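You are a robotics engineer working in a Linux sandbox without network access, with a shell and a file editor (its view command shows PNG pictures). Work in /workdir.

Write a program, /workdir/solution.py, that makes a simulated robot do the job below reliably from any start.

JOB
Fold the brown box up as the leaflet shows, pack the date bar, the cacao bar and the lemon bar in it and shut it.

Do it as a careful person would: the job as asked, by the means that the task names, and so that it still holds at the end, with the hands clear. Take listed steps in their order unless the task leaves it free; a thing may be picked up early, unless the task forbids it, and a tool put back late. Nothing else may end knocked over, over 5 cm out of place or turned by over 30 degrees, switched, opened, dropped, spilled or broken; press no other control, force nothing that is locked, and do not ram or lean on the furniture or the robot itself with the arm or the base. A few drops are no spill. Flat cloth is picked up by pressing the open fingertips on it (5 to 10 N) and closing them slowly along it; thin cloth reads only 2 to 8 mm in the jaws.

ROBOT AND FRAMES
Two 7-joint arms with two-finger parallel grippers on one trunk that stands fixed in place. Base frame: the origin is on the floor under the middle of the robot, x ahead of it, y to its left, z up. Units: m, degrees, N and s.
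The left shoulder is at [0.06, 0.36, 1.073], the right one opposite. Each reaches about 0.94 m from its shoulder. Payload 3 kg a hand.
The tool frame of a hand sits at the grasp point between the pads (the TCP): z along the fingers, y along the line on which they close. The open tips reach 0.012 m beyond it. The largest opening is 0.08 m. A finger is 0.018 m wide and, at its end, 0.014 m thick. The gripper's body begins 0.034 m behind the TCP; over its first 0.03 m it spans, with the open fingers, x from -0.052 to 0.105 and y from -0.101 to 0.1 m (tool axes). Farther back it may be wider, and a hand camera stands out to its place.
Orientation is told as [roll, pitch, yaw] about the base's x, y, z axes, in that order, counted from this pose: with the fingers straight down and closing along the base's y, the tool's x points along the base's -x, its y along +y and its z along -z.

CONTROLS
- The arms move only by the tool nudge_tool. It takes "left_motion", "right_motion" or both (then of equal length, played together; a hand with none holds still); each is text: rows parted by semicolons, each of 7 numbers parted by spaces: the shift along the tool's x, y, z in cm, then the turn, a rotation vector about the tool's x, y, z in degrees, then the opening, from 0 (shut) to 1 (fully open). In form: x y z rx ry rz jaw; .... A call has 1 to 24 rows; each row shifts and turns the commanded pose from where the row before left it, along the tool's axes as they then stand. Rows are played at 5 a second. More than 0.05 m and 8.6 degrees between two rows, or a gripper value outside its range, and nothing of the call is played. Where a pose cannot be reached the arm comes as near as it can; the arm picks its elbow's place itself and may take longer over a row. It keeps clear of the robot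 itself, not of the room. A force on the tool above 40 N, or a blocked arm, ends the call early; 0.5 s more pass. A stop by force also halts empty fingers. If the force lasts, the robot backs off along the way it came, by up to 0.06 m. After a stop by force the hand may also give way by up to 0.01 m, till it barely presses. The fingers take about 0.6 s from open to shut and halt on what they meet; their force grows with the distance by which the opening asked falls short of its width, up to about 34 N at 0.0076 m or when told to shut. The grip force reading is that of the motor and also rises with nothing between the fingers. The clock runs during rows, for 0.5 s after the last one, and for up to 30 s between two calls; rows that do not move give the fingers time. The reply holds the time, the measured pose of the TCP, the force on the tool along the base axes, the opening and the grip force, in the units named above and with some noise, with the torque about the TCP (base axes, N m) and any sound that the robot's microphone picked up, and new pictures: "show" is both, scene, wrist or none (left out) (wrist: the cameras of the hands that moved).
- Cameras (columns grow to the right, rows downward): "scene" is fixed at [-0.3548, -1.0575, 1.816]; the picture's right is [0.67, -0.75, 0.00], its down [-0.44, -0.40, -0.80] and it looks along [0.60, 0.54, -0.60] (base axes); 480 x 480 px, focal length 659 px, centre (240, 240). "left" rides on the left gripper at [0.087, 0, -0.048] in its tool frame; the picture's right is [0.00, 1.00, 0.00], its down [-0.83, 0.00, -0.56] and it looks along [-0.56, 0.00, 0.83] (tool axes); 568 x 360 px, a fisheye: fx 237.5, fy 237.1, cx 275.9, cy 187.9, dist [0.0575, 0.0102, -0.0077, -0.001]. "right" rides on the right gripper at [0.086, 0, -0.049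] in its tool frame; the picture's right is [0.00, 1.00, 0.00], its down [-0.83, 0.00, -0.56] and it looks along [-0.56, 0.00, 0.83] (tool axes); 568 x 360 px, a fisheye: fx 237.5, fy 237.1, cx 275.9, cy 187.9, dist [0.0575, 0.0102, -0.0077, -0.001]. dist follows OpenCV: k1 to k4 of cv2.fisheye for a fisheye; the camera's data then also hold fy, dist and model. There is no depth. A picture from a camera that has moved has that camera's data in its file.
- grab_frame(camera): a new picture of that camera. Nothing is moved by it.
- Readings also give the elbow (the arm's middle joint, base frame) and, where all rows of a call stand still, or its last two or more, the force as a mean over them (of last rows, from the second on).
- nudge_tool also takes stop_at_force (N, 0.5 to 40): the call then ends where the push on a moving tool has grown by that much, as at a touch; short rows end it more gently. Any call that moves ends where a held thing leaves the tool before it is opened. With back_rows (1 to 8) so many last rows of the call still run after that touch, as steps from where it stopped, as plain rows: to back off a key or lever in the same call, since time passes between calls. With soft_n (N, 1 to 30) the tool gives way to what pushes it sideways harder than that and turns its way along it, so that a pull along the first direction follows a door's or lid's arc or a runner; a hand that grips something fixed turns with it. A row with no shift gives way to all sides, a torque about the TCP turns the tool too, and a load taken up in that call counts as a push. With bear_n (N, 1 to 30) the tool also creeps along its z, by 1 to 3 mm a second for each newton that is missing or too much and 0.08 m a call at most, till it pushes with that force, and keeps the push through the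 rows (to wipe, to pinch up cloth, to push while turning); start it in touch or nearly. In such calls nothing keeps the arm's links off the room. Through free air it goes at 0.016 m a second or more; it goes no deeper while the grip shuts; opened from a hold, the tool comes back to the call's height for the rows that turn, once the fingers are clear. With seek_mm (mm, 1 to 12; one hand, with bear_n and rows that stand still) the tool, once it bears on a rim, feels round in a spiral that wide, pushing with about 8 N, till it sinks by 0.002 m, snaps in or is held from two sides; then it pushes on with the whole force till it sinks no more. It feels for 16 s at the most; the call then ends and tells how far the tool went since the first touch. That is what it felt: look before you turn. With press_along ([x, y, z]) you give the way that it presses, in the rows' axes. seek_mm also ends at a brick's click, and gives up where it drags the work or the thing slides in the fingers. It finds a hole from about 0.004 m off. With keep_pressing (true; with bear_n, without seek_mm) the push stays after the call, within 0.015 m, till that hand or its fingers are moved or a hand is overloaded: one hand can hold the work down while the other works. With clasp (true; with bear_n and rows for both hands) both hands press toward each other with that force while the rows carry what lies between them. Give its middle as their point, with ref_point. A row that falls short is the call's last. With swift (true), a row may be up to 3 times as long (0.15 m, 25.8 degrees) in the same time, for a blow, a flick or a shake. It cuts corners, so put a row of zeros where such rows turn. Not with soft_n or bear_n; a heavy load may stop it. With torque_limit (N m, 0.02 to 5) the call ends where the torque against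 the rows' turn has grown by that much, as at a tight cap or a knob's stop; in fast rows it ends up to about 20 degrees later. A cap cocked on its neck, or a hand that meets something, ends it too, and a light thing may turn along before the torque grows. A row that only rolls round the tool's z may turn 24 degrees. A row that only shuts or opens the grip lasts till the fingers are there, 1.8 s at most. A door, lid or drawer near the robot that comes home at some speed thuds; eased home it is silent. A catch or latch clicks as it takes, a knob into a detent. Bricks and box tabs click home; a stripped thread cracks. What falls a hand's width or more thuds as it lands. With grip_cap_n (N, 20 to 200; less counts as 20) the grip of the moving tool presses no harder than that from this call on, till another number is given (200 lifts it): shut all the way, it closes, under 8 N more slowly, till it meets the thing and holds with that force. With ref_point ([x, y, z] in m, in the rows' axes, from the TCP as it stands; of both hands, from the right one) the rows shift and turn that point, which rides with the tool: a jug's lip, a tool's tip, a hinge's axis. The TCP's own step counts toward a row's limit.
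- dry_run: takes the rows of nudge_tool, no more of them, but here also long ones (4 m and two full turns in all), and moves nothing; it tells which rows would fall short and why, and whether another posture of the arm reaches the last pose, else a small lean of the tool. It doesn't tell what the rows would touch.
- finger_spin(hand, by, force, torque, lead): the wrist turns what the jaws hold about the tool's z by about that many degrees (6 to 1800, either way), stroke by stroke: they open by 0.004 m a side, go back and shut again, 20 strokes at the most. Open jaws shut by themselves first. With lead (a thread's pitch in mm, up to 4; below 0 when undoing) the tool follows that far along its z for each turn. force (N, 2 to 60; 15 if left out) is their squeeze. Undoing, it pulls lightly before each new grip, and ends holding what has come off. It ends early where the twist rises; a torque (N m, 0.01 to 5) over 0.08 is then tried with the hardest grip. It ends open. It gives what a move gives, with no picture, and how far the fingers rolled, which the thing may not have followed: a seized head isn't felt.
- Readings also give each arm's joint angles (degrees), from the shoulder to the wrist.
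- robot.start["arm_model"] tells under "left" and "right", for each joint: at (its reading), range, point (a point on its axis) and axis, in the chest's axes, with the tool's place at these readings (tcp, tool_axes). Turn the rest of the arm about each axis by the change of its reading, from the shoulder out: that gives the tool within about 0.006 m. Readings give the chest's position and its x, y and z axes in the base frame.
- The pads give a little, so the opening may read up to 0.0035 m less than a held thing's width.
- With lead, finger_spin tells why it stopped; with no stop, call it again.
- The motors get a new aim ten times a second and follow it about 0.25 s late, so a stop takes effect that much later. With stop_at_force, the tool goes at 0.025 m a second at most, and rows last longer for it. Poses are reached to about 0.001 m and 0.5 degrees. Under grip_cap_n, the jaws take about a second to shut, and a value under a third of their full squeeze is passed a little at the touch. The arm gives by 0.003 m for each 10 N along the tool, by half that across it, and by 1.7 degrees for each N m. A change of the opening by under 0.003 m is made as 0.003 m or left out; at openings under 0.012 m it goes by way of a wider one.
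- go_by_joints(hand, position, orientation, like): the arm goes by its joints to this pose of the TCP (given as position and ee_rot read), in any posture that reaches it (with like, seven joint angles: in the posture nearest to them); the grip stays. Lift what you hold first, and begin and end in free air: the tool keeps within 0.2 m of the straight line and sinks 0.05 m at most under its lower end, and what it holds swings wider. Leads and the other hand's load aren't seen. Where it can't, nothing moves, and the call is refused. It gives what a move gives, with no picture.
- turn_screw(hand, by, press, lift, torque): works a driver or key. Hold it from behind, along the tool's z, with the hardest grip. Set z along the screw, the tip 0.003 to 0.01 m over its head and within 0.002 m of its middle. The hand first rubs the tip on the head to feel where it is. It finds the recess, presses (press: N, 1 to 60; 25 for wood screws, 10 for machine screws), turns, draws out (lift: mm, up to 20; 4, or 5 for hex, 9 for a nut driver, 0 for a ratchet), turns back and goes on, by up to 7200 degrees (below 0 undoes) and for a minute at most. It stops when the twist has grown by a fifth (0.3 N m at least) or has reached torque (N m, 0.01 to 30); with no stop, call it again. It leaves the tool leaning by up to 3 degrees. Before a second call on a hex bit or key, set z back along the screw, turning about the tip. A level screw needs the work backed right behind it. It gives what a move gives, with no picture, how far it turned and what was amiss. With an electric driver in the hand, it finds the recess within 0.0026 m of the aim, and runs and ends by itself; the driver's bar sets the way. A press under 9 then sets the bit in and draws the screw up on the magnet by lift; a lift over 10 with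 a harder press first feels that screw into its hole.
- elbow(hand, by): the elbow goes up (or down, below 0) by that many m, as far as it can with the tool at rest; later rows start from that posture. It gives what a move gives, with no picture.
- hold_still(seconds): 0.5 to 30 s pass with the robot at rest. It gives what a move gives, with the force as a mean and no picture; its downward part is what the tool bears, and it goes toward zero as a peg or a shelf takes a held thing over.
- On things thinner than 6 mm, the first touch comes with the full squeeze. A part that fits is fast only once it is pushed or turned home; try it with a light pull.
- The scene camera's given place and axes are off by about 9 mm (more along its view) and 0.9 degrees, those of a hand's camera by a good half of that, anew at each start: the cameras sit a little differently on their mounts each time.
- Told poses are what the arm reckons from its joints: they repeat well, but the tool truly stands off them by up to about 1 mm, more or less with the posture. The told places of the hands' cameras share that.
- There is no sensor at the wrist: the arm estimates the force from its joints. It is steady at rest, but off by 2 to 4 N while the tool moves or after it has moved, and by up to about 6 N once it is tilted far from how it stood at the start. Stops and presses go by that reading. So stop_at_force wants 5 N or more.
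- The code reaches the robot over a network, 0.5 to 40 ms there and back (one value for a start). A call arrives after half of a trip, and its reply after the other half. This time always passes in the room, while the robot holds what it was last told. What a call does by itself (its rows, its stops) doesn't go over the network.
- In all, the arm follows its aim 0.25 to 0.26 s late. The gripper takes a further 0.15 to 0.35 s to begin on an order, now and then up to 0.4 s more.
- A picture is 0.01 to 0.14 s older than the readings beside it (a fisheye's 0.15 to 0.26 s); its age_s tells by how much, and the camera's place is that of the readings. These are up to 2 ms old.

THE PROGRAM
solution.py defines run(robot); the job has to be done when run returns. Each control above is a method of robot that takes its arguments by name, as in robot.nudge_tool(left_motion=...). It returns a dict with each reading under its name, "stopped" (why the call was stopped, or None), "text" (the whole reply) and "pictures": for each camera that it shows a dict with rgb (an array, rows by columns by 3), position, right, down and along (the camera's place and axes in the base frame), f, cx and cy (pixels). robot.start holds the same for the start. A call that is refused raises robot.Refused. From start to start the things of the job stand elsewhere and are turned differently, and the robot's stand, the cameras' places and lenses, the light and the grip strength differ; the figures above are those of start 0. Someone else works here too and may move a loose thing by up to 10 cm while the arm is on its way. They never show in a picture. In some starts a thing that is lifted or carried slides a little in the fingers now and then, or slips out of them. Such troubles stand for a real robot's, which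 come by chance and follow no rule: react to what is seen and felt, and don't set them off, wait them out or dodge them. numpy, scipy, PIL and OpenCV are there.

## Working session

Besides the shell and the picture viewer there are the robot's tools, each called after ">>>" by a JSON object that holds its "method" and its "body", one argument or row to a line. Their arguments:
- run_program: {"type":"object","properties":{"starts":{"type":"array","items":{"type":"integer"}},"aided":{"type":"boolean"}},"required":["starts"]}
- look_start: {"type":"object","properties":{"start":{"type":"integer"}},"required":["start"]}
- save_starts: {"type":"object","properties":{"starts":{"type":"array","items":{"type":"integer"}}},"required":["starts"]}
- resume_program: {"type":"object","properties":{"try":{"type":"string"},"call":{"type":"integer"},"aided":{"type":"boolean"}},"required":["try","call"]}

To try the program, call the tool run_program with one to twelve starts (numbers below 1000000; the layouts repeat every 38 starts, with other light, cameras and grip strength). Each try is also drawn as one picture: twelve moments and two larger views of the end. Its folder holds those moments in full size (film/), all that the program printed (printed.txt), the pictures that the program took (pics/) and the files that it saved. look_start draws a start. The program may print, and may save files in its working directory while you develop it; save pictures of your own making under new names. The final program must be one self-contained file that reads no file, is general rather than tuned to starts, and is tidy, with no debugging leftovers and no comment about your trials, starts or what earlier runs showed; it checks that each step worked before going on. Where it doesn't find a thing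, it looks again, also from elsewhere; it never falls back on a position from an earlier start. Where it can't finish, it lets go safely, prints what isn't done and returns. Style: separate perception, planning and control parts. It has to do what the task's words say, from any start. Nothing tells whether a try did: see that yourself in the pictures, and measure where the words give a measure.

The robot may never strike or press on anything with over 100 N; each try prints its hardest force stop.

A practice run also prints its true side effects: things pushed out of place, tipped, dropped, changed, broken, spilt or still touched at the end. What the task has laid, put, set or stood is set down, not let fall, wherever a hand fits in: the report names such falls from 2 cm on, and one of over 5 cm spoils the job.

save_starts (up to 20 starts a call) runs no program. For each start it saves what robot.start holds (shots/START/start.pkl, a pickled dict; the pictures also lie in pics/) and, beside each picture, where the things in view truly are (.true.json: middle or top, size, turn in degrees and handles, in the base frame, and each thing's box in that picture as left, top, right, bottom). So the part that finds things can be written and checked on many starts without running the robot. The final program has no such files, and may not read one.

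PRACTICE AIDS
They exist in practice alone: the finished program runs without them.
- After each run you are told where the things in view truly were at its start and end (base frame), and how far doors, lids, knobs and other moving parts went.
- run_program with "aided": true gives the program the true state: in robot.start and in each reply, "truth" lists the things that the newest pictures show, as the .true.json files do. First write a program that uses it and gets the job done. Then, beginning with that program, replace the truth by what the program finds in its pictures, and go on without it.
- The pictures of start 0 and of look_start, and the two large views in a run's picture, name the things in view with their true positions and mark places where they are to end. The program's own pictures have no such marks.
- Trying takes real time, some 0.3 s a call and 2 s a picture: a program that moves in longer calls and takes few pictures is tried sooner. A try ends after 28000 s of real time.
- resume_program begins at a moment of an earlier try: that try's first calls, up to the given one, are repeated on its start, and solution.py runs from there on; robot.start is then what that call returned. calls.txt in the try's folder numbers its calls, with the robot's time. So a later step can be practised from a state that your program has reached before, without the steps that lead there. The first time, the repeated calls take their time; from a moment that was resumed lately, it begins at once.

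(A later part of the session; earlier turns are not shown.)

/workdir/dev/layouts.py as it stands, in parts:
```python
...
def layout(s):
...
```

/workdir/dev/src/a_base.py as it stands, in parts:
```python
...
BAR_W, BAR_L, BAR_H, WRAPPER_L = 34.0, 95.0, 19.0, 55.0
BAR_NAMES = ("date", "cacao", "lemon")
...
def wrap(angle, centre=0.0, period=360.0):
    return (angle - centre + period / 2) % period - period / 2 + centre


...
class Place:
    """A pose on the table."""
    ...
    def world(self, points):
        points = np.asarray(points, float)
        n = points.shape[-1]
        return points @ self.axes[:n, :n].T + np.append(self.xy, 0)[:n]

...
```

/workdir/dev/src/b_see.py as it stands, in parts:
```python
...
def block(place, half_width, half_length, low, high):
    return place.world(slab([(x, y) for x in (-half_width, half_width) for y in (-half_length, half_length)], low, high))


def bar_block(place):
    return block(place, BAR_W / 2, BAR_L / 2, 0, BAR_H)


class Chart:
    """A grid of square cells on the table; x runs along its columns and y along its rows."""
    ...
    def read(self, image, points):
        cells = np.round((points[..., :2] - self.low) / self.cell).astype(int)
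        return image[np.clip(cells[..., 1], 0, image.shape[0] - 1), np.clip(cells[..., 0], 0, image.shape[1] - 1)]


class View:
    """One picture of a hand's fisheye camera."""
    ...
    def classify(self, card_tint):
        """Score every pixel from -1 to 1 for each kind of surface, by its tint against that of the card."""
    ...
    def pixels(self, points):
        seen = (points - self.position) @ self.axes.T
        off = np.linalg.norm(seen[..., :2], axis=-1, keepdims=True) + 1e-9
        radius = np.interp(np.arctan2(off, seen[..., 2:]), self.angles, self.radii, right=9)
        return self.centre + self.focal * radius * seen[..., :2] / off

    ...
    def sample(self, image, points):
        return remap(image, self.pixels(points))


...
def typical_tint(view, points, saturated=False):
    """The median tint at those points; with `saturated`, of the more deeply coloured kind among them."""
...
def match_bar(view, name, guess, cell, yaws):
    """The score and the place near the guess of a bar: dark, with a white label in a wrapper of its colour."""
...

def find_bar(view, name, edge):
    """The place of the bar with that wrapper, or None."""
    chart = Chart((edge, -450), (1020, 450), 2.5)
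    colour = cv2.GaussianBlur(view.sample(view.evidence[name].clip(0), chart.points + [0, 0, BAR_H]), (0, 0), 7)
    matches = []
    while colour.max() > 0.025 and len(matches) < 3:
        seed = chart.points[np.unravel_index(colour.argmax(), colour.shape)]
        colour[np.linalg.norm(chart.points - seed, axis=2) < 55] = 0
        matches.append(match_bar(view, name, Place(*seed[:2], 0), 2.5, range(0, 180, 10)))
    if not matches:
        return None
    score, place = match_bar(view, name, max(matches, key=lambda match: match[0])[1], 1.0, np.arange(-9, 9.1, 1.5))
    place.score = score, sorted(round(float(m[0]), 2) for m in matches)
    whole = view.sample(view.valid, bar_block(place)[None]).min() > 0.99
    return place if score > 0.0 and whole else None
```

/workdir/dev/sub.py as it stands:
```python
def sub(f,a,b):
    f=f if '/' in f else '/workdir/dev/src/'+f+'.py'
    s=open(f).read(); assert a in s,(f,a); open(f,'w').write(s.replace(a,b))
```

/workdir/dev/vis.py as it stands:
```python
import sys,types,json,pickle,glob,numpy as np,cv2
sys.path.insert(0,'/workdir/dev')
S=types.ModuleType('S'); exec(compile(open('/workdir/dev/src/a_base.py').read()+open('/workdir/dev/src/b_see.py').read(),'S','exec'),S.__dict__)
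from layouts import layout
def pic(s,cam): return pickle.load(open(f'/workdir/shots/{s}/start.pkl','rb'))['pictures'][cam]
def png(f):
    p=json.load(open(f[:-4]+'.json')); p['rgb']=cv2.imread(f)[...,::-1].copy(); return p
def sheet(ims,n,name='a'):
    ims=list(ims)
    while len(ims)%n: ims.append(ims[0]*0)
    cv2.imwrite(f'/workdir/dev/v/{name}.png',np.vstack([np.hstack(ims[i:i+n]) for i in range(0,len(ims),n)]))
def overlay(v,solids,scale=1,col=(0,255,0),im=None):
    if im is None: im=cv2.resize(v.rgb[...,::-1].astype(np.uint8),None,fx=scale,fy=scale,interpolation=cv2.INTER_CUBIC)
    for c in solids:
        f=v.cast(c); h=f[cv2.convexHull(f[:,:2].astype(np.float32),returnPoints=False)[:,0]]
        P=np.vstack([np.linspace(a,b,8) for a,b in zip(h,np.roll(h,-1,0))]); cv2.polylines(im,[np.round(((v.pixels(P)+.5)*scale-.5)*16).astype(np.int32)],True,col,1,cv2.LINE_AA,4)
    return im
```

```bash
cd /workdir/dev; python3 - <<'E'
s=open('src/b_see.py').read()
s=s[:s.index('def find_bar')]+'''def find_bar(view, name, edge):
    """The place of the bar with that wrapper, or None."""
    def colour_at(points, kind=name):
        return view.sample(view.evidence[kind].clip(0), points + [0, 0, BAR_H])

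    chart = Chart((edge, -450), (1020, 450), 2.5)
    colour = cv2.GaussianBlur(colour_at(chart.points), (0, 0), 7)
    for _ in range(4):
        seed = chart.points[np.unravel_index(colour.argmax(), colour.shape)]
        if colour.max() < 0.025:
            break
        colour[np.linalg.norm(chart.points - seed, axis=2) < 55] = 0
        _, place = match_bar(view, name, Place(*seed[:2], 0), 2.5, range(0, 180, 10))
        score, place = match_bar(view, name, place, 1.0, np.arange(-9, 9.1, 1.5))
        wrapper = place.world(Chart((-19, -22), (19, 22), 1.0).points)
        shares = {kind: colour_at(wrapper, kind).mean() for kind in BAR_NAMES}
        whole = view.sample(view.valid, bar_block(place)[None]).min() > 0.99
        DBG.append((round(float(score),2), round(float(shares[name]),3), max(shares, key=shares.get) == name, whole, place))
        if whole and score > 0.4 and shares[name] > 0.04 and max(shares, key=shares.get) == name:
            return place
    return None
DBG=[]
'''
open('src/b_see.py','w').write(s)
E
cat > t.py <<'E'
from vis import *
import time
T=[];F=[]
for s in range(38):
  for cam in ('left','right'):
    v=S.View(pic(s,cam),np.zeros(6)); b0,bars,Y=layout(s); q=S.Place(*b0)
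    tint=S.typical_tint(v,q.world(S.Chart((-70,-140),(70,240),5).points)); v.classify(tint); out=''; sol=[]
    for n in S.BAR_NAMES:
        S.DBG.clear(); p=S.find_bar(v,n,527); B=S.Place(*bars[n]); vis=v.sample(v.valid,S.bar_block(B)[None]).mean()
        if p is None and vis==1: print(s,cam,n,'missed',S.DBG)
        if p is not None:
            e=np.r_[p.xy-bars[n][:2],S.wrap(p.yaw-bars[n][2],0,180)]; T.append((*S.DBG[-1][:2],s,cam,n))
            if np.abs(e).max()>14: print(s,cam,n,'wrong',e,S.DBG)
        keep=v.evidence[n].copy(); cv2.fillConvexPoly(v.evidence[n],cv2.convexHull(v.pixels(S.block(B,30,60,0,19)).astype(np.int32)),-1)
        S.DBG.clear(); p=S.find_bar(v,n,527); v.evidence[n]=keep
        if p is not None: print(s,cam,n,'false',S.DBG[-1])
print(sorted(T)[:8]); print(sorted(T,key=lambda t:t[1])[:8])
E
python3 t.py
```

```text
2 left lemon missed [(0.37, 0.017, True, np.True_, (808.0, 299.0, 90.0 deg)), (0.48, 0.028, True, np.True_, (810.0, 105.0, 54.5 deg)), (0.26, 0.002, True, np.True_, (727.0, 319.0, 57.0 deg)), (0.38, 0.019, True, np.True_, (807.5, 298.5, 90.0 deg))]
4 right cacao missed [(1.39, 0.173, True, np.False_, (742.0, 37.5, 70.0 deg)), (1.38, 0.161, True, np.False_, (742.0, 38.0, 68.5 deg)), (1.4, 0.176, True, np.False_, (743.0, 37.0, 68.5 deg))]
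5 right date false (0.58, 0.129, True, np.True_, (653.0, -469.0, 14.5 deg))
6 right cacao missed [(0.93, 0.205, True, np.False_, (826.0, 151.0, 148.5 deg))]
11 right date wrong [ -4.5 -20.   -1. ] [(0.96, 0.224, True, np.True_, (844.5, 117.0, 147.0 deg))]
11 right cacao wrong [  4.  -19.5   2.5] [(1.39, 0.164, True, np.True_, (632.0, 190.5, 68.5 deg))]
11 right lemon wrong [ -5. -26.   3.] [(1.3, 0.125, True, np.True_, (846.0, 234.0, 83.0 deg))]
22 right date wrong [ -3.5 -19.    0. ] [(1.46, 0.172, True, np.True_, (599.5, 137.0, 90.0 deg))]
22 right lemon false (0.66, 0.056, True, np.True_, (728.5, 325.5, 92.5 deg))
24 right cacao wrong [-16.  -20.5  -2.5] [(0.92, 0.228, True, np.True_, (774.0, 167.5, 168.5 deg))]
24 right lemon missed [(0.67, 0.005, True, np.True_, (682.5, 89.5, 158.5 deg)), (0.42, 0.0, False, np.False_, (808.5, 361.5, 157.0 deg)), (0.63, 0.0, False, np.False_, (721.0, 365.5, 20.0 deg))]
28 right date wrong [ 6.  15.5  0. ] [(1.56, 0.172, True, np.True_, (671.0, 184.5, 80.0 deg))]
29 right date wrong [-1.5 22.   0. ] [(1.46, 0.158, True, np.True_, (633.5, 218.0, 64.0 deg))]
29 right lemon wrong [-2.5 16.   0. ] [(1.3, 0.154, True, np.True_, (589.5, 114.0, 50.0 deg))]
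[(0.76, 0.159, 3, 'right', 'date'), (0.81, 0.177, 0, 'right', 'date'), (0.82, 0.131, 0, 'left', 'lemon'), (0.83, 0.164, 29, 'right', 'cacao'), (0.83, 0.166, 14, 'right', 'cacao'), (0.85, 0.218, 18, 'right', 'date'), (0.9, 0.149, 12, 'left', 'lemon'), (0.92, 0.202, 18, 'right', 'cacao')]
[(0.96, 0.102, 32, 'right', 'lemon'), (1.36, 0.106, 7, 'right', 'lemon'), (1.03, 0.112, 26, 'left', 'lemon'), (0.94, 0.122, 32, 'left', 'lemon'), (1.3, 0.125, 11, 'right', 'lemon'), (1.32, 0.126, 36, 'right', 'lemon'), (0.82, 0.131, 0, 'left', 'lemon'), (1.25, 0.132, 24, 'left', 'lemon')]
```

```bash
cd /workdir; python3 - <<'E'
import sys; sys.path.insert(0,'dev')
from sub import sub
sub('b_see','''(red + 0.1) / 0.05],''','''np.maximum(bright, (red + 0.1) / 0.05)],''')
sub('b_see','''        glare = (self.rgb.max(axis=2) > 250) & (self.rgb.min(axis=2) > 170)''','''        bright = self.rgb.max(axis=2) > 248
        glare = bright & (self.rgb.min(axis=2) > 170)''')
sub('b_see','score > 0.4 and shares[name] > 0.04','score > 0.6 and shares[name] > 0.06')
E
cat runs/017_start1/printed.txt | cut -c1-200 | head -120
```

```text
== s0_drag
pressed   t 5.6 | l e(0.0 -0.1 0.7) F(-0.9 1.3 -0.4) w80.0 g0 | r e(0.6 0.5 6.2) F(-4.3 -2.1 14.6) w80.0 g0
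dragged   t 8.5 | l e(0.3 -0.1 0.5) F(-0.3 1.4 0.7) w80.0 g0 | r e(2.9 0.1 6.0) F(4.4 -1.5 11.2) w80.0 g0
    SEE [0.619, -0.184, 0.741] 176.0 0 
== s1_side
entered   t 17.2 | l e(-0.8 1.0 -0.1) F(-0.5 0.4 -1.5) w0.0 g34 | r e(1.4 -0.5 9.0) F(-7.6 -2.5 21.1) w0.0 g32
lifted    t 18.9 | l e(-1.6 1.7 -1.1) F(-4.7 4.8 -4.1) w0.0 g34 | r e(3.9 -0.7 9.0) F(0.4 -2.1 18.9) w0.0 g32
over      t 20.5 | l e(-2.5 -0.1 1.7) F(-7.8 2.7 0.5) w0.0 g34 | r e(4.4 -0.6 9.0) F(1.5 -2.0 18.1) w0.0 g32
    SEE [0.624, -0.183, 0.741] 175.0 0 rs=136 rfe=-3 lbe=2 rbe=-3
    SEE [0.624, -0.183, 0.741] 175.0 0 rs=68 lbe=2 rfe=-1 rbe=-1
gripped   t 28.0 | l e(0.5 0.2 -0.2) F(-1.6 0.2 0.2) w0.0 g34 | r e(0.3 0.4 0.8) F(0.2 -1.2 3.9) w2.7 g44
carried   t 31.3 | l e(0.5 0.3 -0.1) F(-0.9 0.1 -0.1) w0.0 g35 | r e(-0.1 1.1 0.8) F(-2.5 -1.5 5.1) w2.5 g44
    SEE [0.535, -0.199, 0.742] -90.0 0 rs=68 rbe=-1 rfe=-1
== s2_side
entered   t 40.9 | l e(-0.3 0.7 0.3) F(-0.1 3.2 -1.6) w0.0 g34 | r e(1.0 0.8 8.7) F(-5.2 -1.9 21.0) w0.0 g30
lifted    t 42.6 | l e(-0.8 2.3 0.4) F(-0.9 7.3 -2.2) w0.0 g34 | r e(1.9 -0.2 8.7) F(-3.2 -4.3 19.8) w0.0 g31
over      t 44.1 | l e(0.2 4.2 1.4) F(-1.5 11.2 2.4) w0.0 g34 | r e(2.2 -0.7 8.7) F(-3.0 -4.9 20.5) w0.0 g31
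    SEE [0.536, -0.201, 0.741] -89.0 0 ls=136 lfe=-3 rs=68 rbe=-1 lbe=-3
    SEE [0.536, -0.201, 0.741] -89.0 0 rs=68 ls=68 rbe=-1
== s3_ears
gripped   t 52.9 | l e(-0.4 0.4 0.2) F(0.5 0.8 -1.2) w2.7 g44 | r e(0.2 0.0 1.0) F(-0.1 0.3 1.5) w44.5 g0
swept     t 56.0 | l e(-0.2 0.2 0.4) F(0.4 1.6 -0.6) w2.7 g44 | r e(0.4 0.1 0.9) F(-2.1 -0.9 1.5) w44.5 g0
    SEE [0.539, -0.202, 0.742] -86.0 0 rfe=136 ls=72 rs=69 rbe=-1
pinched   t 57.9 | l e(0.4 0.5 0.3) F(3.0 2.2 -0.9) w2.5 g44 | r e(-0.2 -0.3 1.1) F(-3.4 -0.9 2.3) w6.3 g44
    SEE [0.539, -0.201, 0.742] -87.0 0 rfe=172 ls=72 rs=77 rbe=-1
left      t 63.0 | l e(-0.4 0.2 -0.5) F(-0.4 0.2 -1.5) w49.6 g0 | r e(0.5 -0.8 0.8) F(-0.7 -1.8 -0.5) w44.3 g0
    SEE [0.539, -0.202, 0.742] -87.0 0 rfe=92 ls=68 rs=66
gripped   t 68.5 | l e(0.0 -0.0 -0.2) F(-0.4 1.1 -0.4) w43.5 g0 | r e(-0.6 0.3 0.2) F(-1.1 -1.3 0.6) w2.5 g44
swept     t 71.6 | l e(0.1 0.8 -0.7) F(1.7 0.4 -0.1) w43.5 g0 | r e(-0.8 0.4 0.2) F(-0.2 -0.3 0.6) w2.7 g44
    SEE [0.536, -0.2, 0.742] -85.0 1 lbe=137 rfe=92 rs=72 ls=69 rbe=-1
pinched   t 73.4 | l e(0.5 0.6 -0.4) F(2.5 0.1 -0.6) w6.1 g44 | r e(-0.9 0.2 0.1) F(-1.9 -1.2 -0.4) w2.5 g44
    SEE [0.537, -0.201, 0.742] -85.0 1 lbe=172 rfe=92 rs=72 ls=77 rbe=-1
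left      t 78.8 | l e(-0.7 -0.2 0.3) F(0.6 2.1 -0.9) w44.1 g0 | r e(-0.3 0.0 0.3) F(-0.3 -1.1 1.6) w50.0 g0
    SEE [0.537, -0.201, 0.742] -85.0 1 lbe=92 rfe=92 rs=68 ls=67
gripped   t 84.1 | l e(-0.3 0.3 -0.3) F(0.1 1.4 -0.8) w2.7 g44 | r e(0.1 0.0 -0.6) F(-1.2 -0.7 -0.1) w43.9 g0
swept     t 87.2 | l e(-0.3 0.2 -0.2) F(0.0 1.1 -1.0) w2.5 g44 | r e(0.3 -0.3 -0.3) F(1.7 -1.9 0.6) w43.9 g0
    SEE [0.535, -0.202, 0.742] -87.0 1 rbe=138 ls=72 rs=68 lbe=92 rfe=92
pinched   t 89.2 | l e(-0.5 0.2 -0.1) F(-0.6 0.3 0.7) w2.7 g44 | r e(0.8 0.1 -0.2) F(2.7 -0.6 4.6) w6.3 g44
    SEE [0.535, -0.202, 0.742] -86.0 1 rbe=172 ls=72 rs=76 lbe=92 rfe=92
left      t 94.4 | l e(-0.9 0.1 -0.3) F(-0.8 1.1 -1.3) w49.8 g0 | r e(0.3 0.2 -0.3) F(-0.2 -0.8 1.4) w44.3 g0
    SEE [0.535, -0.202, 0.742] -86.0 1 rbe=93 ls=68 rs=66 lbe=92
gripped   t 100.1 | l e(0.1 -0.3 -0.4) F(-0.3 1.6 1.2) w43.9 g0 | r e(-0.1 -0.5 -0.8) F(0.8 -3.5 1.7) w2.5 g44
swept     t 103.3 | l e(-0.2 -0.0 0.1) F(-1.3 1.1 0.5) w43.9 g0 | r e(-0.1 -0.4 -0.8) F(1.0 -1.6 1.1) w2.5 g44
    SEE [0.538, -0.201, 0.742] -88.0 0 lfe=138 rbe=93 rs=72 ls=68 rfe=92 lbe=92
pinched   t 105.1 | l e(-1.3 -0.5 0.1) F(-2.4 1.4 2.7) w6.1 g44 | r e(0.7 -0.7 -0.2) F(2.7 -2.5 1.2) w2.7 g45
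    SEE [0.538, -0.202, 0.742] -88.0 0 lfe=172 rbe=93 rs=72 ls=76 rfe=92 lbe=92
== s4_front
entered   t 113.4 | l e(0.1 -0.1 -0.4) F(-3.0 2.7 -1.1) w0.0 g34 | r e(0.7 -0.8 0.8) F(-0.2 -3.0 5.5) w2.5 g44
    SEE [0.539, -0.202, 0.741] -88.0 0 rbe=93 rs=72 rfe=92 lfe=92 lbe=92
lifted    t 116.1 | l e(0.2 -0.1 -0.8) F(-1.5 1.5 -3.0) w0.0 g34 | r e(0.7 -0.5 0.7) F(0.2 -2.5 6.7) w2.7 g44
    SEE [0.539, -0.201, 0.744] -89.0 2 iw=7 rbe=93 wt=8 rs=74 fw=54 rfe=92 lfe=92 lbe=92 ls=66
over      t 117.5 | l e(-0.4 -0.2 -0.5) F(-2.8 0.6 -2.0) w0.0 g34 | r e(0.6 -0.5 0.7) F(0.5 -2.5 6.5) w2.5 g44
    SEE [0.539, -0.201, 0.743] -89.0 1 iw=5 rbe=93 wt=6 rs=73 fw=82 rfe=92 lfe=92 ls=66 lbe=92
    SEE [0.538, -0.201, 0.741] -88.0 0 rbe=93 rs=72 iw=1 wt=1 rfe=92 fw=38 lfe=92 lbe=92
== s5_roll
carried   t 128.0 | l e(-0.3 0.0 1.3) F(-0.8 0.7 0.0) w0.0 g34 | r e(0.8 0.3 1.9) F(-1.5 -0.3 9.1) w2.7 g44
    SEE [0.628, -0.189, 0.741] 165.0 0 rbe=93 rs=90 rfe=92 lbe=92 fw=38 wt=1 ls=66 lfe=92
lifted    t 136.2 | l e(-0.7 -0.2 -0.3) F(2.0 2.4 -0.2) w31.0 g0 | r e(1.2 0.1 1.8) F(-0.9 0.1 8.2) w2.5 g44
    SEE [0.629, -0.19, 0.741] 164.0 0 rbe=93 iw=3 wt=4 rs=90 fw=88 lfe=92 rfe=92 ls=66 lbe=92
over      t 137.1 | l e(0.3 0.7 -0.1) F(2.6 5.5 -0.3) w30.6 g0 | r e(0.9 -0.8 1.7) F(-1.7 -2.1 9.1) w2.5 g44
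    SEE [0.629, -0.192, 0.742] 164.0 0 iw=10 rbe=93 wt=13 rs=90 fw=91 lfe=95 rfe=96 ls=66 lbe=92
over      t 138.1 | l e(1.2 2.1 -0.3) F(4.3 7.7 0.7) w30.6 g0 | r e(0.8 -1.2 1.6) F(-2.2 -2.7 9.4) w2.7 g44
    SEE [0.629, -0.193, 0.742] 163.0 0 wt=25 iw=12 rbe=93 rs=90 fw=92 lfe=101 rfe=114 ls=66 lbe=92
over      t 139.0 | l e(1.3 1.6 1.2) F(4.3 7.1 2.9) w30.6 g0 | r e(1.0 -1.5 1.6) F(-2.0 -3.5 9.1) w2.7 g44
    SEE [0.629, -0.194, 0.741] 163.0 0 wt=44 iw=12 rbe=93 fw=92 rs=90 lfe=110 rfe=117 ls=67 lbe=92
over      t 140.0 | l e(1.4 1.2 4.5) F(1.4 8.9 7.3) w30.8 g0 | r e(1.0 -1.6 1.6) F(-1.3 -3.3 8.7) w2.7 g44
    SEE [0.63, -0.194, 0.741] 163.0 0 wt=66 iw=10 rbe=93 fw=92 rs=90 lfe=127 rfe=119 ls=75 lbe=92
freed     t 141.5 | l e(0.0 -1.6 4.4) F(1.5 3.7 5.4) w31.2 g0 | r e(-0.1 -0.4 -0.3) F(0.6 -0.1 -0.1) w29.6 g0
    SEE [0.628, -0.197, 0.741] 163.0 0 wt=67 iw=10 fw=92 lfe=126 rbe=93 rs=90 rfe=112 ls=75 lbe=92
second    t 146.8 | l e(-0.6 -2.5 5.8) F(-1.0 1.3 9.8) w31.5 g2 | r e(1.2 -0.7 -0.4) F(4.5 -1.0 2.6) w2.7 g44
    SEE [0.628, -0.201, 0.741] 165.0 0 wt=65 iw=8 ls=70 fw=90 lbe=92 lfe=123 rfe=105 rs=81 rbe=93
upright   t 148.5 | l e(-1.4 -3.0 4.3) F(-0.8 1.0 6.7) w31.5 g2 | r e(1.9 -0.9 1.4) F(2.9 -1.7 3.6) w2.5 g44
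    SEE [0.627, -0.201, 0.741] 165.0 0 wt=68 iw=8 fw=91 ls=90 lbe=92 lfe=94 rfe=107 rs=82 rbe=93
over      t 149.3 | l e(-1.1 -2.7 4.2) F(-1.2 -0.4 7.2) w31.5 g2 | r e(1.8 -0.8 1.4) F(3.4 -0.7 3.5) w2.5 g44
    SEE [0.627, -0.201, 0.741] 165.0 0 wt=83 iw=9 fw=86 ls=90 lbe=92 lfe=92 rfe=106 rs=86 rbe=93
freed     t 150.8 | l e(-1.1 -2.4 3.6) F(-0.3 -0.1 5.7) w31.4 g2 | r e(0.2 -0.8 -0.2) F(-0.1 -1.9 -0.6) w29.5 g0
    SEE [0.626, -0.2, 0.741] 164.0 0 wt=85 iw=9 fw=85 lfe=92 ls=87 lbe=92 rfe=106 rs=87 rbe=93
down      t 154.7 | l e(-0.6 -3.1 6.6) F(-2.8 2.3 11.5) w31.4 g1 | r e(-0.8 1.2 1.8) F(0.4 -0.6 0.5) w29.5 g0
    SEE [0.627, -0.2, 0.741] 164.0 0 wt=91 iw=9 fw=88 lfe=95 rfe=109 ls=90 rs=92 lbe=92 rbe=93
down      t 155.6 | l e(0.7 -3.0 14.8) F(-5.0 7.9 21.9) w31.0 g0 | r e(-1.0 1.4 1.9) F(0.0 -0.3 0.1) w29.5 g0
    SEE [0.628, -0.201, 0.741] 164.0 0 wt=91 iw=10 fw=88 lfe=95 rfe=109 ls=90 rs=92 lbe=92 rbe=93
  > stopped in row 2 (left hand): the force on the tool passed its limit at 40 N (the readings are from after the stop); the commanded pose is now the measured one
down      t 156.8 | l e(0.0 0.0 0.0) F(0.6 1.3 5.0) w31.2 g1 | r e(-0.4 1.1 1.7) F(1.1 -0.2 0.8) w29.5 g0
    SEE [0.629, -0.203, 0.741] 164.0 0 wt=86 iw=7 fw=91 lfe=97 rfe=109 ls=89 rs=90 lbe=92 rbe=93
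  > stopped in row 8 (left hand): the force on the tool passed its limit at 40 N (the readings are from after the stop); the commanded pose is now the measured one
pinched   t 158.9 | l e(0.0 0.0 0.0) F(0.3 1.3 7.7) w0.0 g0 | r e(-0.2 1.6 1.7) F(0.3 0.5 0.1) w29.5 g0
    SEE [0.628, -0.208, 0.741] 164.0 0 wt=85 iw=6 fw=86 lfe=94 rfe=105 ls=87 rs=87 lbe=92 rbe=92
  > stopped in row 4 (left hand): the force on the tool passed its limit at 44 N (the readings are from after the stop); the commanded pose is now the measured one
    SEE [0.626, -0.221, 0.741] 163.0 0 wt=87 fw=81 iw=7 lfe=89 rfe=99 ls=88 rs=86 lbe=92 rbe=92
== s6_turn
gripped   t 167.4 | l e(-0.4 0.5 0.5) F(0.2 0.4 -0.2) w40.3 g0 | r e(-0.0 0.2 0.5) F(-0.1 -1.4 2.3) w2.7 g44
carried   t 169.9 | l e(-0.4 0.5 0.5) F(-0.1 0.7 -0.1) w40.3 g0 | r e(-0.5 0.7 0.7) F(0.3 -0.4 4.6) w2.7 g44
    SEE [0.696, -0.199, 0.742] 90.0 0 ls=68 lfe=89 iw=2 lbe=92 wt=53 fw=52 rfe=92 rbe=92 rs=68
== s7_flap
entered   t 181.2 | l e(-0.8 0.3 0.2) F(-0.3 2.2 -0.8) w0.0 g32 | r e(0.2 0.3 6.3) F(-6.4 -2.4 21.4) w0.0 g30
lifted    t 182.9 | l e(-0.9 0.6 -0.7) F(-2.7 4.0 -6.6) w0.0 g32 | r e(1.1 0.2 6.3) F(-4.0 -2.0 20.6) w0.0 g30
over      t 185.1 | l e(-2.8 -1.2 4.4) F(-8.3 1.5 5.6) w0.0 g32 | r e(2.7 0.2 6.4) F(-0.4 -1.6 16.2) w0.0 g30
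    SEE [0.699, -0.204, 0.742] 88.0 1 lf=172 l=-2 lbe=92 rbe=92 ls=68 rs=68 lfe=89 rfe=92
    SEE [0.699, -0.204, 0.742] 88.0 0 lf=88 lbe=92 rbe=92 ls=68 rs=68 lfe=89 rfe=92
== s8_wings
entered   t 193.8 | l e(0.0 0.2 0.1) F(0.0 2.1 -0.8) w0.0 g32 | r e(1.7 0.8 8.9) F(-4.6 1.6 22.8) w0.0 g31
lifted    t 195.5 | l e(-1.0 1.8 -0.3) F(0.2 6.0 -3.0) w0.0 g32 | r e(2.7 -1.1 9.4) F(-3.4 -2.4 22.5) w0.0 g30
over      t 197.7 | l e(1.3 3.9 6.0) F(-3.6 16.5 12.1) w0.0 g32 | r e(2.7 -1.3 9.5) F(-1.2 -2.6 21.7) w0.0 g30
    SEE [0.699, -0.205, 0.742] 88.0 0 rlw=172 l=-6 llw=2 lf=88 bw=3 lbe=94 rbe=92 ls=70 rs=68 lfe=89 fw=52
    SEE [0.699, -0.206, 0.742] 88.0 0 llw=2 rlw=89 lbe=94 lf=88 rbe=92 ls=70 rs=68 lfe=89 fw=52
entered   t 204.7 | l e(1.5 -1.7 9.6) F(-3.4 2.9 16.9) w0.0 g32 | r e(-0.8 0.5 -0.2) F(0.4 -1.3 1.2) w0.0 g30
lifted    t 206.4 | l e(3.1 0.2 9.6) F(-1.0 4.5 17.8) w0.0 g32 | r e(-0.2 -1.7 -0.3) F(-1.4 -5.3 -0.6) w0.0 g30
over      t 208.6 | l e(2.9 0.1 10.0) F(-0.1 3.0 16.6) w0.0 g32 | r e(0.1 -6.1 4.2) F(-4.0 -15.5 13.0) w0.0 g31
    SEE [0.699, -0.205, 0.742] 87.0 0 llw=172 rlw=89 l=-8 lf=88 bw=4 rbe=94 lbe=92 rs=71 ls=68 rfe=92 fw=52
    SEE [0.7, -0.205, 0.741] 87.0 0 rlw=89 llw=89 rbe=94 lf=88 lbe=92 rs=71 ls=68 rfe=92 fw=52
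== s9_back
gripped   t 216.7 | l e(0.3 0.6 0.0) F(-1.3 -0.5 -0.6) w0.0 g32 | r e(0.1 -0.2 0.1) F(-1.2 -2.1 3.7) w2.5 g44
carried   t 219.4 | l e(0.3 0.6 -0.1) F(-1.3 -0.5 -0.6) w0.0 g33 | r e(-1.1 0.1 -0.3) F(-0.9 -0.3 3.0) w2.5 g44
    SEE [0.604, -0.146, 0.741] 163.0 0 lfe=89 iw=1 ls=68 lbe=92 wt=53 fw=52 rfe=91 rbe=93 rs=68 llw=89
entered   t 231.4 | l e(0.7 -1.6 9.4) F(-4.2 3.8 15.7) w0.0 g32 | r e(-0.2 1.1 0.0) F(0.5 -1.6 -0.2) w0.0 g32
lifted    t 236.3 | l e(1.0 -1.9 9.4) F(-3.8 3.5 15.9) w0.0 g32 | r e(0.4 0.4 -0.3) F(-1.1 -2.3 1.3) w0.0 g32
over      t 238.8 | l e(1.0 -2.0 9.4) F(-3.5 3.0 15.6) w0.0 g32 | r e(-0.2 0.5 0.2) F(-1.8 -0.6 0.0) w0.0 g33
    SEE [0.606, -0.147, 0.741] 163.0 0 lf=88 fw=52 rlw=89 rs=68 l=10 wt=53 iw=1 lfe=89 bw=83 rbe=93 ls=68
    SEE [0.606, -0.147, 0.741] 164.0 0 fw=52 rs=68 wt=53 iw=1 lfe=89 lf=88 rbe=93 ls=68 bw=32 rlw=88
== s10_pack
```

```bash
cd /workdir; grep -v "^ *>" runs/027_start1/printed.txt | cut -c1-180 | head -60; echo; cat runs/029_start1/printed.txt | cut -c1-180
```

```text
== s6_roll
    SEE [0.628, -0.189, 0.741] 165.0 0 rbe=93 rs=90 rfe=92 lbe=92 fw=38 wt=1 ls=66 lfe=92
lifted    t 135.2 | l e(0.6 1.1 0.6) F(2.2 4.0 0.1) w31.0 g0 | r e(0.3 -0.1 -0.1) F(-0.6 0.9 8.4) w2.5 g44
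    SEE [0.629, -0.19, 0.741] 164.0 0 rbe=93 iw=3 wt=4 rs=90 fw=86 lfe=92 rfe=92 ls=66 lbe=92
over      t 137.4 | l e(2.6 2.8 5.3) F(2.3 9.9 8.4) w30.6 g0 | r e(0.0 -1.9 -0.1) F(-3.4 -3.6 8.8) w2.7 g44
    SEE [0.629, -0.194, 0.741] 163.0 0 wt=63 iw=10 rbe=93 fw=92 rs=90 lfe=124 rfe=118 ls=73 lbe=92
freed     t 140.4 | l e(1.0 -0.4 5.1) F(2.2 5.8 5.7) w31.2 g0 | r e(-0.8 0.3 -2.6) F(0.0 -1.1 0.4) w29.5 g0
    SEE [0.628, -0.197, 0.741] 163.0 0 wt=64 iw=9 fw=92 lfe=123 rbe=93 rs=89 rfe=114 ls=73 lbe=92
second    t 145.7 | l e(-0.1 -1.8 6.4) F(-1.2 1.9 6.8) w31.5 g2 | r e(0.6 -0.6 -2.3) F(3.6 -2.7 0.5) w2.7 g44
    SEE [0.628, -0.201, 0.741] 165.0 0 wt=63 iw=7 ls=70 fw=91 lbe=92 lfe=121 rfe=106 rs=80 rbe=93
upright   t 147.4 | l e(-0.7 -2.1 5.0) F(-2.4 1.2 5.8) w31.5 g2 | r e(0.6 -1.1 -0.6) F(3.5 -2.2 3.6) w2.5 g44
    SEE [0.627, -0.2, 0.741] 165.0 0 wt=66 iw=8 ls=90 fw=91 lbe=92 lfe=95 rfe=108 rs=81 rbe=93
over      t 148.3 | l e(-0.8 -2.0 5.7) F(-3.7 0.1 8.8) w31.5 g2 | r e(0.6 -1.1 -0.6) F(2.2 -2.2 4.4) w2.5 g44
    SEE [0.627, -0.2, 0.741] 165.0 0 wt=79 iw=8 fw=86 ls=90 lbe=92 lfe=92 rfe=108 rs=84 rbe=93
freed     t 150.8 | l e(-0.6 -1.7 5.5) F(-3.0 0.6 8.2) w31.5 g3 | r e(-0.2 0.2 -2.4) F(-0.1 -0.9 -0.1) w29.5 g0
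    SEE [0.627, -0.2, 0.741] 165.0 0 wt=80 iw=8 fw=86 lfe=93 ls=86 lbe=92 rfe=107 rs=85 rbe=93
second    t 156.3 | l e(-0.1 -1.8 5.1) F(-3.6 2.5 8.4) w31.4 g2 | r e(0.1 -0.6 -2.5) F(1.0 -1.8 0.6) w2.7 g44
    SEE [0.625, -0.201, 0.741] 163.0 0 wt=82 iw=8 fw=84 rs=85 rbe=93 lfe=91 rfe=105 ls=86 lbe=92
upright   t 157.3 | l e(-0.1 -1.4 3.5) F(-2.8 2.1 5.2) w31.4 g2 | r e(-0.1 -0.2 -0.2) F(-0.9 -2.3 5.0) w2.7 g44
    SEE [0.626, -0.2, 0.741] 164.0 0 wt=87 iw=8 fw=85 rs=90 rbe=93 lfe=92 rfe=92 ls=88 lbe=92
freed     t 159.8 | l e(0.0 -1.3 3.4) F(-1.3 1.6 4.0) w31.4 g1 | r e(-0.6 0.2 -2.1) F(-0.4 1.8 1.0) w29.5 g0
    SEE [0.626, -0.2, 0.741] 164.0 0 wt=88 iw=8 fw=84 lfe=91 rs=88 rbe=93 rfe=92 ls=88 lbe=92
down      t 165.1 | l e(0.2 -1.8 3.3) F(-0.8 -0.1 5.6) w31.4 g1 | r e(0.5 1.8 1.1) F(-1.8 0.1 0.6) w29.5 g0
    SEE [0.63, -0.192, 0.741] 165.0 0 iw=49 fw=89 wt=98 lfe=91 rfe=91 ls=91 rs=91 lbe=92 rbe=92
pinched   t 167.9 | l e(-0.2 0.7 0.4) F(0.0 1.0 0.6) w11.0 g11 | r e(0.5 1.8 1.1) F(-1.7 0.1 0.9) w29.5 g0
    SEE [0.63, -0.188, 0.742] 165.0 0 fw=90 iw=107 wt=70 lfe=90 rfe=90 ls=88 rs=88 lbe=92 rbe=92
sunk      t 170.0 | l e(2.1 -1.7 13.9) F(-5.1 7.2 24.0) w9.1 g21 | r e(-0.2 2.0 1.7) F(-0.9 -0.1 0.6) w29.5 g0
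    SEE [0.632, -0.191, 0.742] 165.0 0 fw=90 iw=101 wt=80 lfe=90 rfe=90 ls=89 rs=89 lbe=92 rbe=92
open      t 172.2 | l e(0.3 0.9 -0.7) F(1.1 1.0 -0.8) w30.2 g0 | r e(0.6 1.8 1.0) F(-0.4 -1.6 2.0) w29.5 g0
    SEE [0.63, -0.188, 0.742] 165.0 0 wt=80 iw=99 fw=89 lfe=90 rfe=90 ls=89 rs=89 lbe=92 rbe=92
seat      t 175.8 | l e(0.7 -1.2 13.2) F(-5.4 3.0 22.3) w0.0 g32 | r e(-0.1 2.1 1.6) F(-1.0 -1.4 2.3) w29.5 g0
    SEE [0.631, -0.189, 0.741] 165.0 0 wt=86 iw=93 fw=91 rfe=90 lfe=90 rs=89 ls=89 rbe=92 lbe=92
    SEE [0.63, -0.188, 0.742] 165.0 0 wt=87 iw=92 fw=89 rfe=90 lfe=90 rs=89 ls=89 rbe=92 lbe=92
== s7_turn
gripped   t 185.6 | l e(-0.6 1.4 -0.1) F(-0.4 0.6 -3.2) w0.0 g32 | r e(-0.4 0.5 0.1) F(-0.1 -1.5 0.4) w2.5 g44
carried   t 188.3 | l e(-0.5 1.4 -0.1) F(-0.2 1.2 -2.7) w0.0 g32 | r e(-1.1 1.5 0.1) F(-0.9 -1.8 1.9) w2.5 g44
    SEE [0.707, -0.199, 0.742] 90.0 0 ls=90 wt=87 lbe=92 lfe=90 iw=92 fw=89 rbe=92 rs=89
== s8_flap
entered   t 199.7 | l e(-0.9 0.2 0.5) F(-1.0 0.9 -2.3) w0.0 g32 | r e(0.3 -0.3 6.2) F(-6.2 -2.1 21.4) w0.0 g32
lifted    t 201.4 | l e(-1.0 0.7 -0.6) F(-3.1 3.5 -6.4) w0.0 g32 | r e(2.0 -0.5 6.0) F(-3.5 -0.4 19.5) w0.0 g32
over      t 203.5 | l e(-3.5 -0.6 5.1) F(-9.9 2.9 6.8) w0.0 g32 | r e(3.3 -1.0 6.4) F(1.2 -0.5 16.2) w0.0 g32
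    SEE [0.711, -0.204, 0.742] 88.0 0 lf=172 lbe=92 rbe=92 ls=90 rs=89 iw=92 lfe=90
    SEE [0.711, -0.204, 0.742] 88.0 0 lf=88 lbe=92 rbe=92 ls=90 rs=89 iw=92 lfe=90
== s9_wings
entered   t 212.4 | l e(-1.3 0.2 0.6) F(0.1 3.5 -0.5) w0.0 g32 | r e(-0.2 -0.8 8.7) F(-7.0 0.1 23.6) w0.0 g32
lifted    t 214.1 | l e(-1.0 0.7 -0.1) F(0.0 5.7 -3.9) w0.0 g32 | r e(1.4 -2.1 8.7) F(-5.1 -2.9 22.2) w0.0 g32
over      t 216.2 | l e(1.6 3.8 7.7) F(-2.1 14.6 14.0) w0.0 g33 | r e(1.8 -2.6 8.7) F(-2.6 -4.9 21.4) w0.0 g32
    SEE [0.711, -0.204, 0.742] 89.0 0 rlw=172 llw=2 lf=88 lbe=92 rbe=92 ls=90 rs=89 lfe=90 iw=92
    SEE [0.711, -0.204, 0.742] 89.0 0 llw=2 rlw=89 lbe=92 lf=88 rbe=92 ls=90 rs=89 lfe=90 iw=92
entered   t 223.5 | l e(1.2 -0.5 9.1) F(-4.6 4.2 18.1) w0.0 g32 | r e(-0.2 -0.6 -0.8) F(-0.1 -2.9 2.0) w0.0 g32
lifted    t 225.2 | l e(2.8 0.5 9.2) F(-2.1 5.8 17.8) w0.0 g32 | r e(-0.4 -4.5 0.8) F(0.1 -8.3 1.3) w0.0 g32
over      t 227.3 | l e(2.8 0.6 9.5) F(-2.3 6.3 18.0) w0.0 g32 | r e(0.2 -7.7 6.4) F(-4.9 -16.3 19.1) w0.0 g33
    SEE [0.712, -0.204, 0.742] 88.0 0 llw=172 rlw=89 l=-1 lf=88 rbe=92 lbe=92 rs=89 ls=90 iw=92 fw=89
    SEE [0.712, -0.204, 0.742] 88.0 0 rlw=89 llw=89 rbe=92 lf=88 lbe=92 rs=89 ls=90 iw=92 wt=87
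== s10_back
gripped   t 235.3 | l e(-0.3 0.2 0.8) F(0.5 -0.4 -0.2) w0.0 g32 | r e(0.4 0.4 -0.5) F(0.3 -2.2 1.0) w2.5 g44
carried   t 238.0 | l e(-0.3 0.1 0.8) F(0.4 -0.6 -0.1) w0.0 g32 | r e(-0.7 -0.1 -0.1) F(-0.5 -1.3 -0.8) w2.5 g44
    SEE [0.604, -0.146, 0.742] 163.0 0 ls=90 wt=87 lfe=90 iw=92 fw=89 lbe=92 rs=89 rbe=92 llw=89
entered   t 248.7 | l e(1.1 -1.4 9.2) F(-4.3 3.8 17.2) w0.0 g33 | r e(0.4 0.2 -0.7) F(-1.2 -1.0 1.7) w0.0 g34
lifted    t 253.4 | l e(1.5 -1.6 9.2) F(-3.0 3.0 16.5) w0.0 g32 | r e(0.1 0.1 -1.0) F(0.2 -2.3 0.6) w0.0 g34

== s8_flap
entered   t 200.6 | l e(-0.0 -0.1 1.1) F(-1.0 2.2 -1.0) w0.0 g32 | r e(-0.0 0.6 6.3) F(-6.2 -2.5 21.9) w0.0 g32
lifted    t 202.3 | l e(-1.5 0.4 -0.5) F(-2.7 2.7 -5.9) w0.0 g32 | r e(0.8 0.6 6.2) F(-4.0 -1.6 21.2) w0.0 g32
over      t 203.6 | l e(-1.2 -0.2 2.4) F(-2.8 0.8 -0.8) w0.0 g32 | r e(2.5 0.7 6.3) F(-2.4 -3.1 20.8) w0.0 g32
    SEE [0.711, -0.203, 0.742] 88.0 0 lf=122 lbe=92 rbe=92 ls=90 rs=89 iw=92 lfe=90
    SEE [0.711, -0.203, 0.742] 88.0 0 lf=62 lbe=92 rbe=92 ls=90 rs=89 iw=92 lfe=90
== s9_wings
entered   t 212.3 | l e(-0.7 0.2 -0.0) F(0.3 3.9 -1.4) w0.0 g32 | r e(0.5 0.1 8.6) F(-6.8 -0.8 23.2) w0.0 g32
lifted    t 214.0 | l e(0.8 2.7 0.5) F(-0.7 7.9 -2.0) w0.0 g32 | r e(2.2 -1.1 8.9) F(-3.7 -3.5 22.1) w0.0 g32
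over      t 216.2 | l e(1.9 3.8 8.0) F(-3.5 15.0 14.0) w0.0 g32 | r e(2.5 -1.9 8.6) F(-1.5 -5.7 21.7) w0.0 g32
    SEE [0.712, -0.203, 0.742] 89.0 0 rlw=172 llw=2 lf=61 lbe=92 rbe=92 ls=90 rs=89 lfe=90 iw=92
    SEE [0.712, -0.203, 0.742] 89.0 0 llw=2 rlw=89 lbe=92 lf=61 rbe=92 ls=90 rs=89 lfe=90 iw=92
entered   t 224.7 | l e(0.7 -0.5 9.4) F(-3.1 6.8 18.8) w0.0 g32 | r e(-0.0 -0.2 0.1) F(-0.3 -0.4 2.3) w0.0 g32
lifted    t 226.5 | l e(1.2 -0.2 9.4) F(-3.6 8.3 17.8) w0.0 g32 | r e(-0.7 -1.6 0.5) F(-0.3 -6.4 -0.6) w0.0 g32
over      t 228.6 | l e(1.6 -0.0 9.5) F(-3.1 6.7 17.1) w0.0 g32 | r e(0.5 -6.9 6.6) F(-5.9 -16.5 17.6) w0.0 g32
    SEE [0.712, -0.204, 0.742] 88.0 0 llw=172 rlw=89 l=-1 lf=61 rbe=92 lbe=92 rs=89 ls=90 iw=92 fw=89
    SEE [0.712, -0.204, 0.742] 88.0 0 rlw=88 llw=89 rbe=92 lf=61 lbe=92 rs=89 ls=90 iw=92 wt=87
== s10_back
gripped   t 236.3 | l e(0.2 0.1 0.0) F(-0.7 0.5 -0.3) w0.0 g32 | r e(-0.2 -0.3 -0.6) F(0.1 -0.9 0.6) w2.7 g44
carried   t 239.0 | l e(0.3 0.0 0.0) F(-0.7 0.2 -0.4) w0.0 g32 | r e(-0.1 -0.1 0.3) F(-1.0 0.0 2.4) w2.5 g44
    SEE [0.605, -0.146, 0.742] 163.0 0 ls=90 wt=87 lfe=90 iw=92 fw=89 lbe=92 rs=89 rbe=92 llw=89
entered   t 249.2 | l e(1.1 -1.0 9.4) F(-5.1 5.2 17.5) w0.0 g32 | r e(-1.0 -0.5 -0.5) F(0.3 -1.4 0.5) w0.0 g34
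lifted    t 253.9 | l e(1.6 -1.2 9.4) F(-2.4 3.9 16.4) w0.0 g32 | r e(0.2 -0.4 -0.4) F(-1.2 -2.5 0.5) w0.0 g33
over      t 256.4 | l e(1.6 -1.3 9.4) F(-2.9 4.0 16.7) w0.0 g32 | r e(0.8 0.2 -0.6) F(-0.4 -2.4 0.5) w0.0 g34
    SEE [0.607, -0.147, 0.741] 164.0 0 iw=92 fw=89 lf=61 rlw=88 rs=89 l=10 lfe=90 rbe=92 bw=83 ls=90 lbe=92
    SEE [0.607, -0.147, 0.741] 164.0 0 iw=92 fw=89 lf=62 lfe=90 rbe=92 ls=90 rlw=88 bw=28 lbe=92 llw=89
== s11_pack
picked    t 268.1 | l e(-0.3 1.0 -0.4) F(-0.2 1.4 1.2) w31.4 g7 | r e(1.0 1.0 -1.4) F(-0.2 -1.1 0.5) w0.0 g33
placed    t 275.5 | l e(0.9 0.1 -0.1) F(-0.4 1.4 -2.2) w40.5 g0 | r e(0.7 1.0 -1.1) F(0.5 -1.3 1.3) w0.0 g34
    SEE [0.607, -0.147, 0.741] 164.0 0 rs=89 wt=87 iw=92 rbe=92 fw=89 bw=28 lbe=92 lfe=90 ls=90 rlw=88
[[27.3, 2.6, 0.0], [-8.5, -289.6, 10.0], [-113.8, -332.2, -77.0]]
picked    t 281.6 | l e(0.5 1.0 0.1) F(-0.7 0.6 0.8) w31.5 g10 | r e(0.7 0.9 -1.2) F(-0.6 -0.3 0.9) w0.0 g34
placed    t 292.9 | l e(-1.4 -1.1 0.4) F(0.0 1.7 -1.0) w39.5 g0 | r e(0.8 1.2 -1.0) F(-0.7 -1.6 0.7) w0.0 g34
    SEE [0.607, -0.147, 0.741] 164.0 0 wt=87 iw=92 ls=90 fw=89 lbe=92 lfe=90 rs=89 rbe=92 bw=28 llw=89
[[50.1, 2.9, 0.0], [-47.3, 5.2, 0.0], [-113.8, -332.2, -77.0]]
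picked    t 306.8 | l e(0.2 0.2 -0.5) F(0.9 1.3 0.3) w31.7 g12 | r e(0.8 1.0 -1.0) F(0.2 -0.3 1.6) w0.0 g33
placed    t 315.6 | l e(0.2 0.7 -0.8) F(0.3 0.5 -1.0) w39.7 g0 | r e(0.9 1.0 -1.1) F(-0.6 -0.3 0.3) w0.0 g34
    SEE [0.607, -0.147, 0.741] 164.0 0 wt=87 iw=92 fw=89 ls=90 rs=89 lbe=92 lfe=90 rbe=92 bw=28 lf=62
[[52.1, 3.5, 0.0], [-53.6, 5.4, 0.0], [-0.3, 1.0, 0.0]]
== s12_shut
entered   t 322.5 | l e(0.6 -0.9 6.9) F(-4.6 0.1 15.0) w0.0 g34 | r e(-0.2 0.0 0.4) F(-0.1 -1.6 2.0) w57.4 g0
    SEE [0.607, -0.147, 0.741] 164.0 0 wt=87 iw=92 fw=89 lf=62 lfe=90 rfe=90 ls=90 rs=89 llw=89 rlw=88
lifted    t 328.6 | l e(0.8 -0.9 6.9) F(-2.7 0.9 14.7) w0.0 g34 | r e(-0.4 0.3 1.0) F(-3.2 -2.5 3.6) w57.4 g0
    SEE [0.607, -0.147, 0.741] 164.0 0 wt=87 l=29 iw=92 fw=89 lfe=90 rfe=90 bw=91 llw=89 rlw=88 lf=62 lbe=92
lowered   t 333.7 | l e(0.2 -0.5 -0.5) F(0.3 1.0 -0.1) w0.0 g34 | r e(-0.1 -0.3 0.8) F(-0.5 -3.0 2.3) w57.4 g0
    SEE [0.608, -0.146, 0.741] 164.0 0 bw=91 l=68 lf=62 lbe=92 rbe=92 wt=87 fw=89 iw=92 llw=89 rlw=88 ls=90
met       t 335.4 | l e(0.6 0.0 0.3) F(2.1 4.2 1.2) w0.0 g34 | r e(-0.0 -0.4 1.0) F(-0.4 -3.0 2.5) w57.4 g0
    SEE [0.608, -0.146, 0.741] 164.0 0 lf=70 bw=91 wt=87 l=68 fw=89 lbe=92 iw=92 rbe=92 rfe=90 lfe=90 llw=89
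tucked    t 336.8 | l e(0.6 1.8 -0.4) F(2.6 7.0 1.7) w0.0 g34 | r e(-0.1 -1.8 0.5) F(-1.6 -7.0 0.3) w57.8 g2
    SEE [0.608, -0.146, 0.741] 164.0 0 lf=112 wt=87 bw=85 l=75 iw=92 fw=89 lbe=92 rbe=92 rfe=90 lfe=90 llw=89
in        t 338.1 | l e(0.3 0.6 -1.1) F(1.1 2.3 -1.1) w0.0 g34 | r e(0.1 -0.8 0.9) F(-2.0 -3.9 4.7) w57.4 g0
    SEE [0.608, -0.146, 0.741] 164.0 0 wt=87 lf=90 bw=86 fw=89 iw=92 l=86 lbe=89 rbe=89 rfe=90 lfe=90 llw=88
away      t 339.7 | l e(0.5 -0.6 -0.0) F(-0.1 -0.1 -0.8) w0.0 g34 | r e(-0.2 0.4 0.8) F(-1.4 -1.8 5.1) w57.6 g0
    SEE [0.608, -0.145, 0.741] 164.0 0 bw=87 l=86 lbe=89 rbe=89 wt=87 lf=91 fw=89 iw=92 llw=88 rlw=88 ls=90
pressed   t 340.4 | l e(0.5 -1.0 -0.3) F(-0.1 0.1 -1.1) w0.0 g34 | r e(-0.5 -0.0 0.4) F(-1.1 -1.7 2.9) w57.4 g0
    SEE [0.608, -0.145, 0.741] 164.0 0 bw=87 l=90 lbe=89 rbe=89 wt=87 fw=89 lf=88 iw=92 rlw=88 llw=88 ls=90
pressed   t 341.3 | l e(0.4 -0.8 -0.5) F(0.6 2.0 -1.0) w0.0 g34 | r e(-0.2 0.5 1.4) F(-2.0 -0.9 2.9) w57.6 g0
    SEE [0.608, -0.145, 0.741] 164.0 0 bw=87 l=94 rbe=89 lbe=89 wt=87 fw=89 iw=92 lf=86 rlw=88 llw=88 rs=89
pressed   t 342.1 | l e(0.4 -0.8 -0.4) F(0.6 2.1 -1.0) w0.0 g34 | r e(-0.4 0.4 2.3) F(-2.3 -0.9 4.2) w57.6 g0
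    SEE [0.608, -0.145, 0.741] 164.0 0 bw=88 l=95 rbe=90 lbe=89 wt=87 fw=89 iw=92 rlw=88 llw=88 lf=85 rs=90
pressed   t 342.8 | l e(0.2 -0.6 -0.3) F(0.6 2.2 -0.8) w0.0 g34 | r e(-0.2 0.7 4.4) F(-4.3 -1.4 11.1) w57.6 g1
    SEE [0.608, -0.145, 0.741] 164.0 0 bw=88 l=95 rbe=90 lbe=89 wt=87 fw=89 iw=92 rlw=88 llw=88 lf=85 rs=90
done      t 347.0 | l e(0.5 -0.6 -0.5) F(0.3 1.4 1.1) w0.0 g34 | r e(0.2 0.8 -0.3) F(0.0 -2.2 0.5) w57.4 g0
    SEE [0.608, -0.145, 0.741] 164.0 0 wt=87 fw=89 iw=92 lf=84 lfe=90 rfe=90 l=95 bw=87 lbe=89 rbe=90 ls=90
later     t 347.0 | l e(0.5 -0.6 -0.5) F(0.3 1.4 1.1) w0.0 g34 | r e(0.2 0.8 -0.3) F(0.0 -2.2 0.5) w57.4 g0
    SEE [0.608, -0.145, 0.741] 164.0 0 wt=87 fw=89 iw=92 lf=84 lfe=90 rfe=90 l=95 bw=87 lbe=89 rbe=90 ls=90
```

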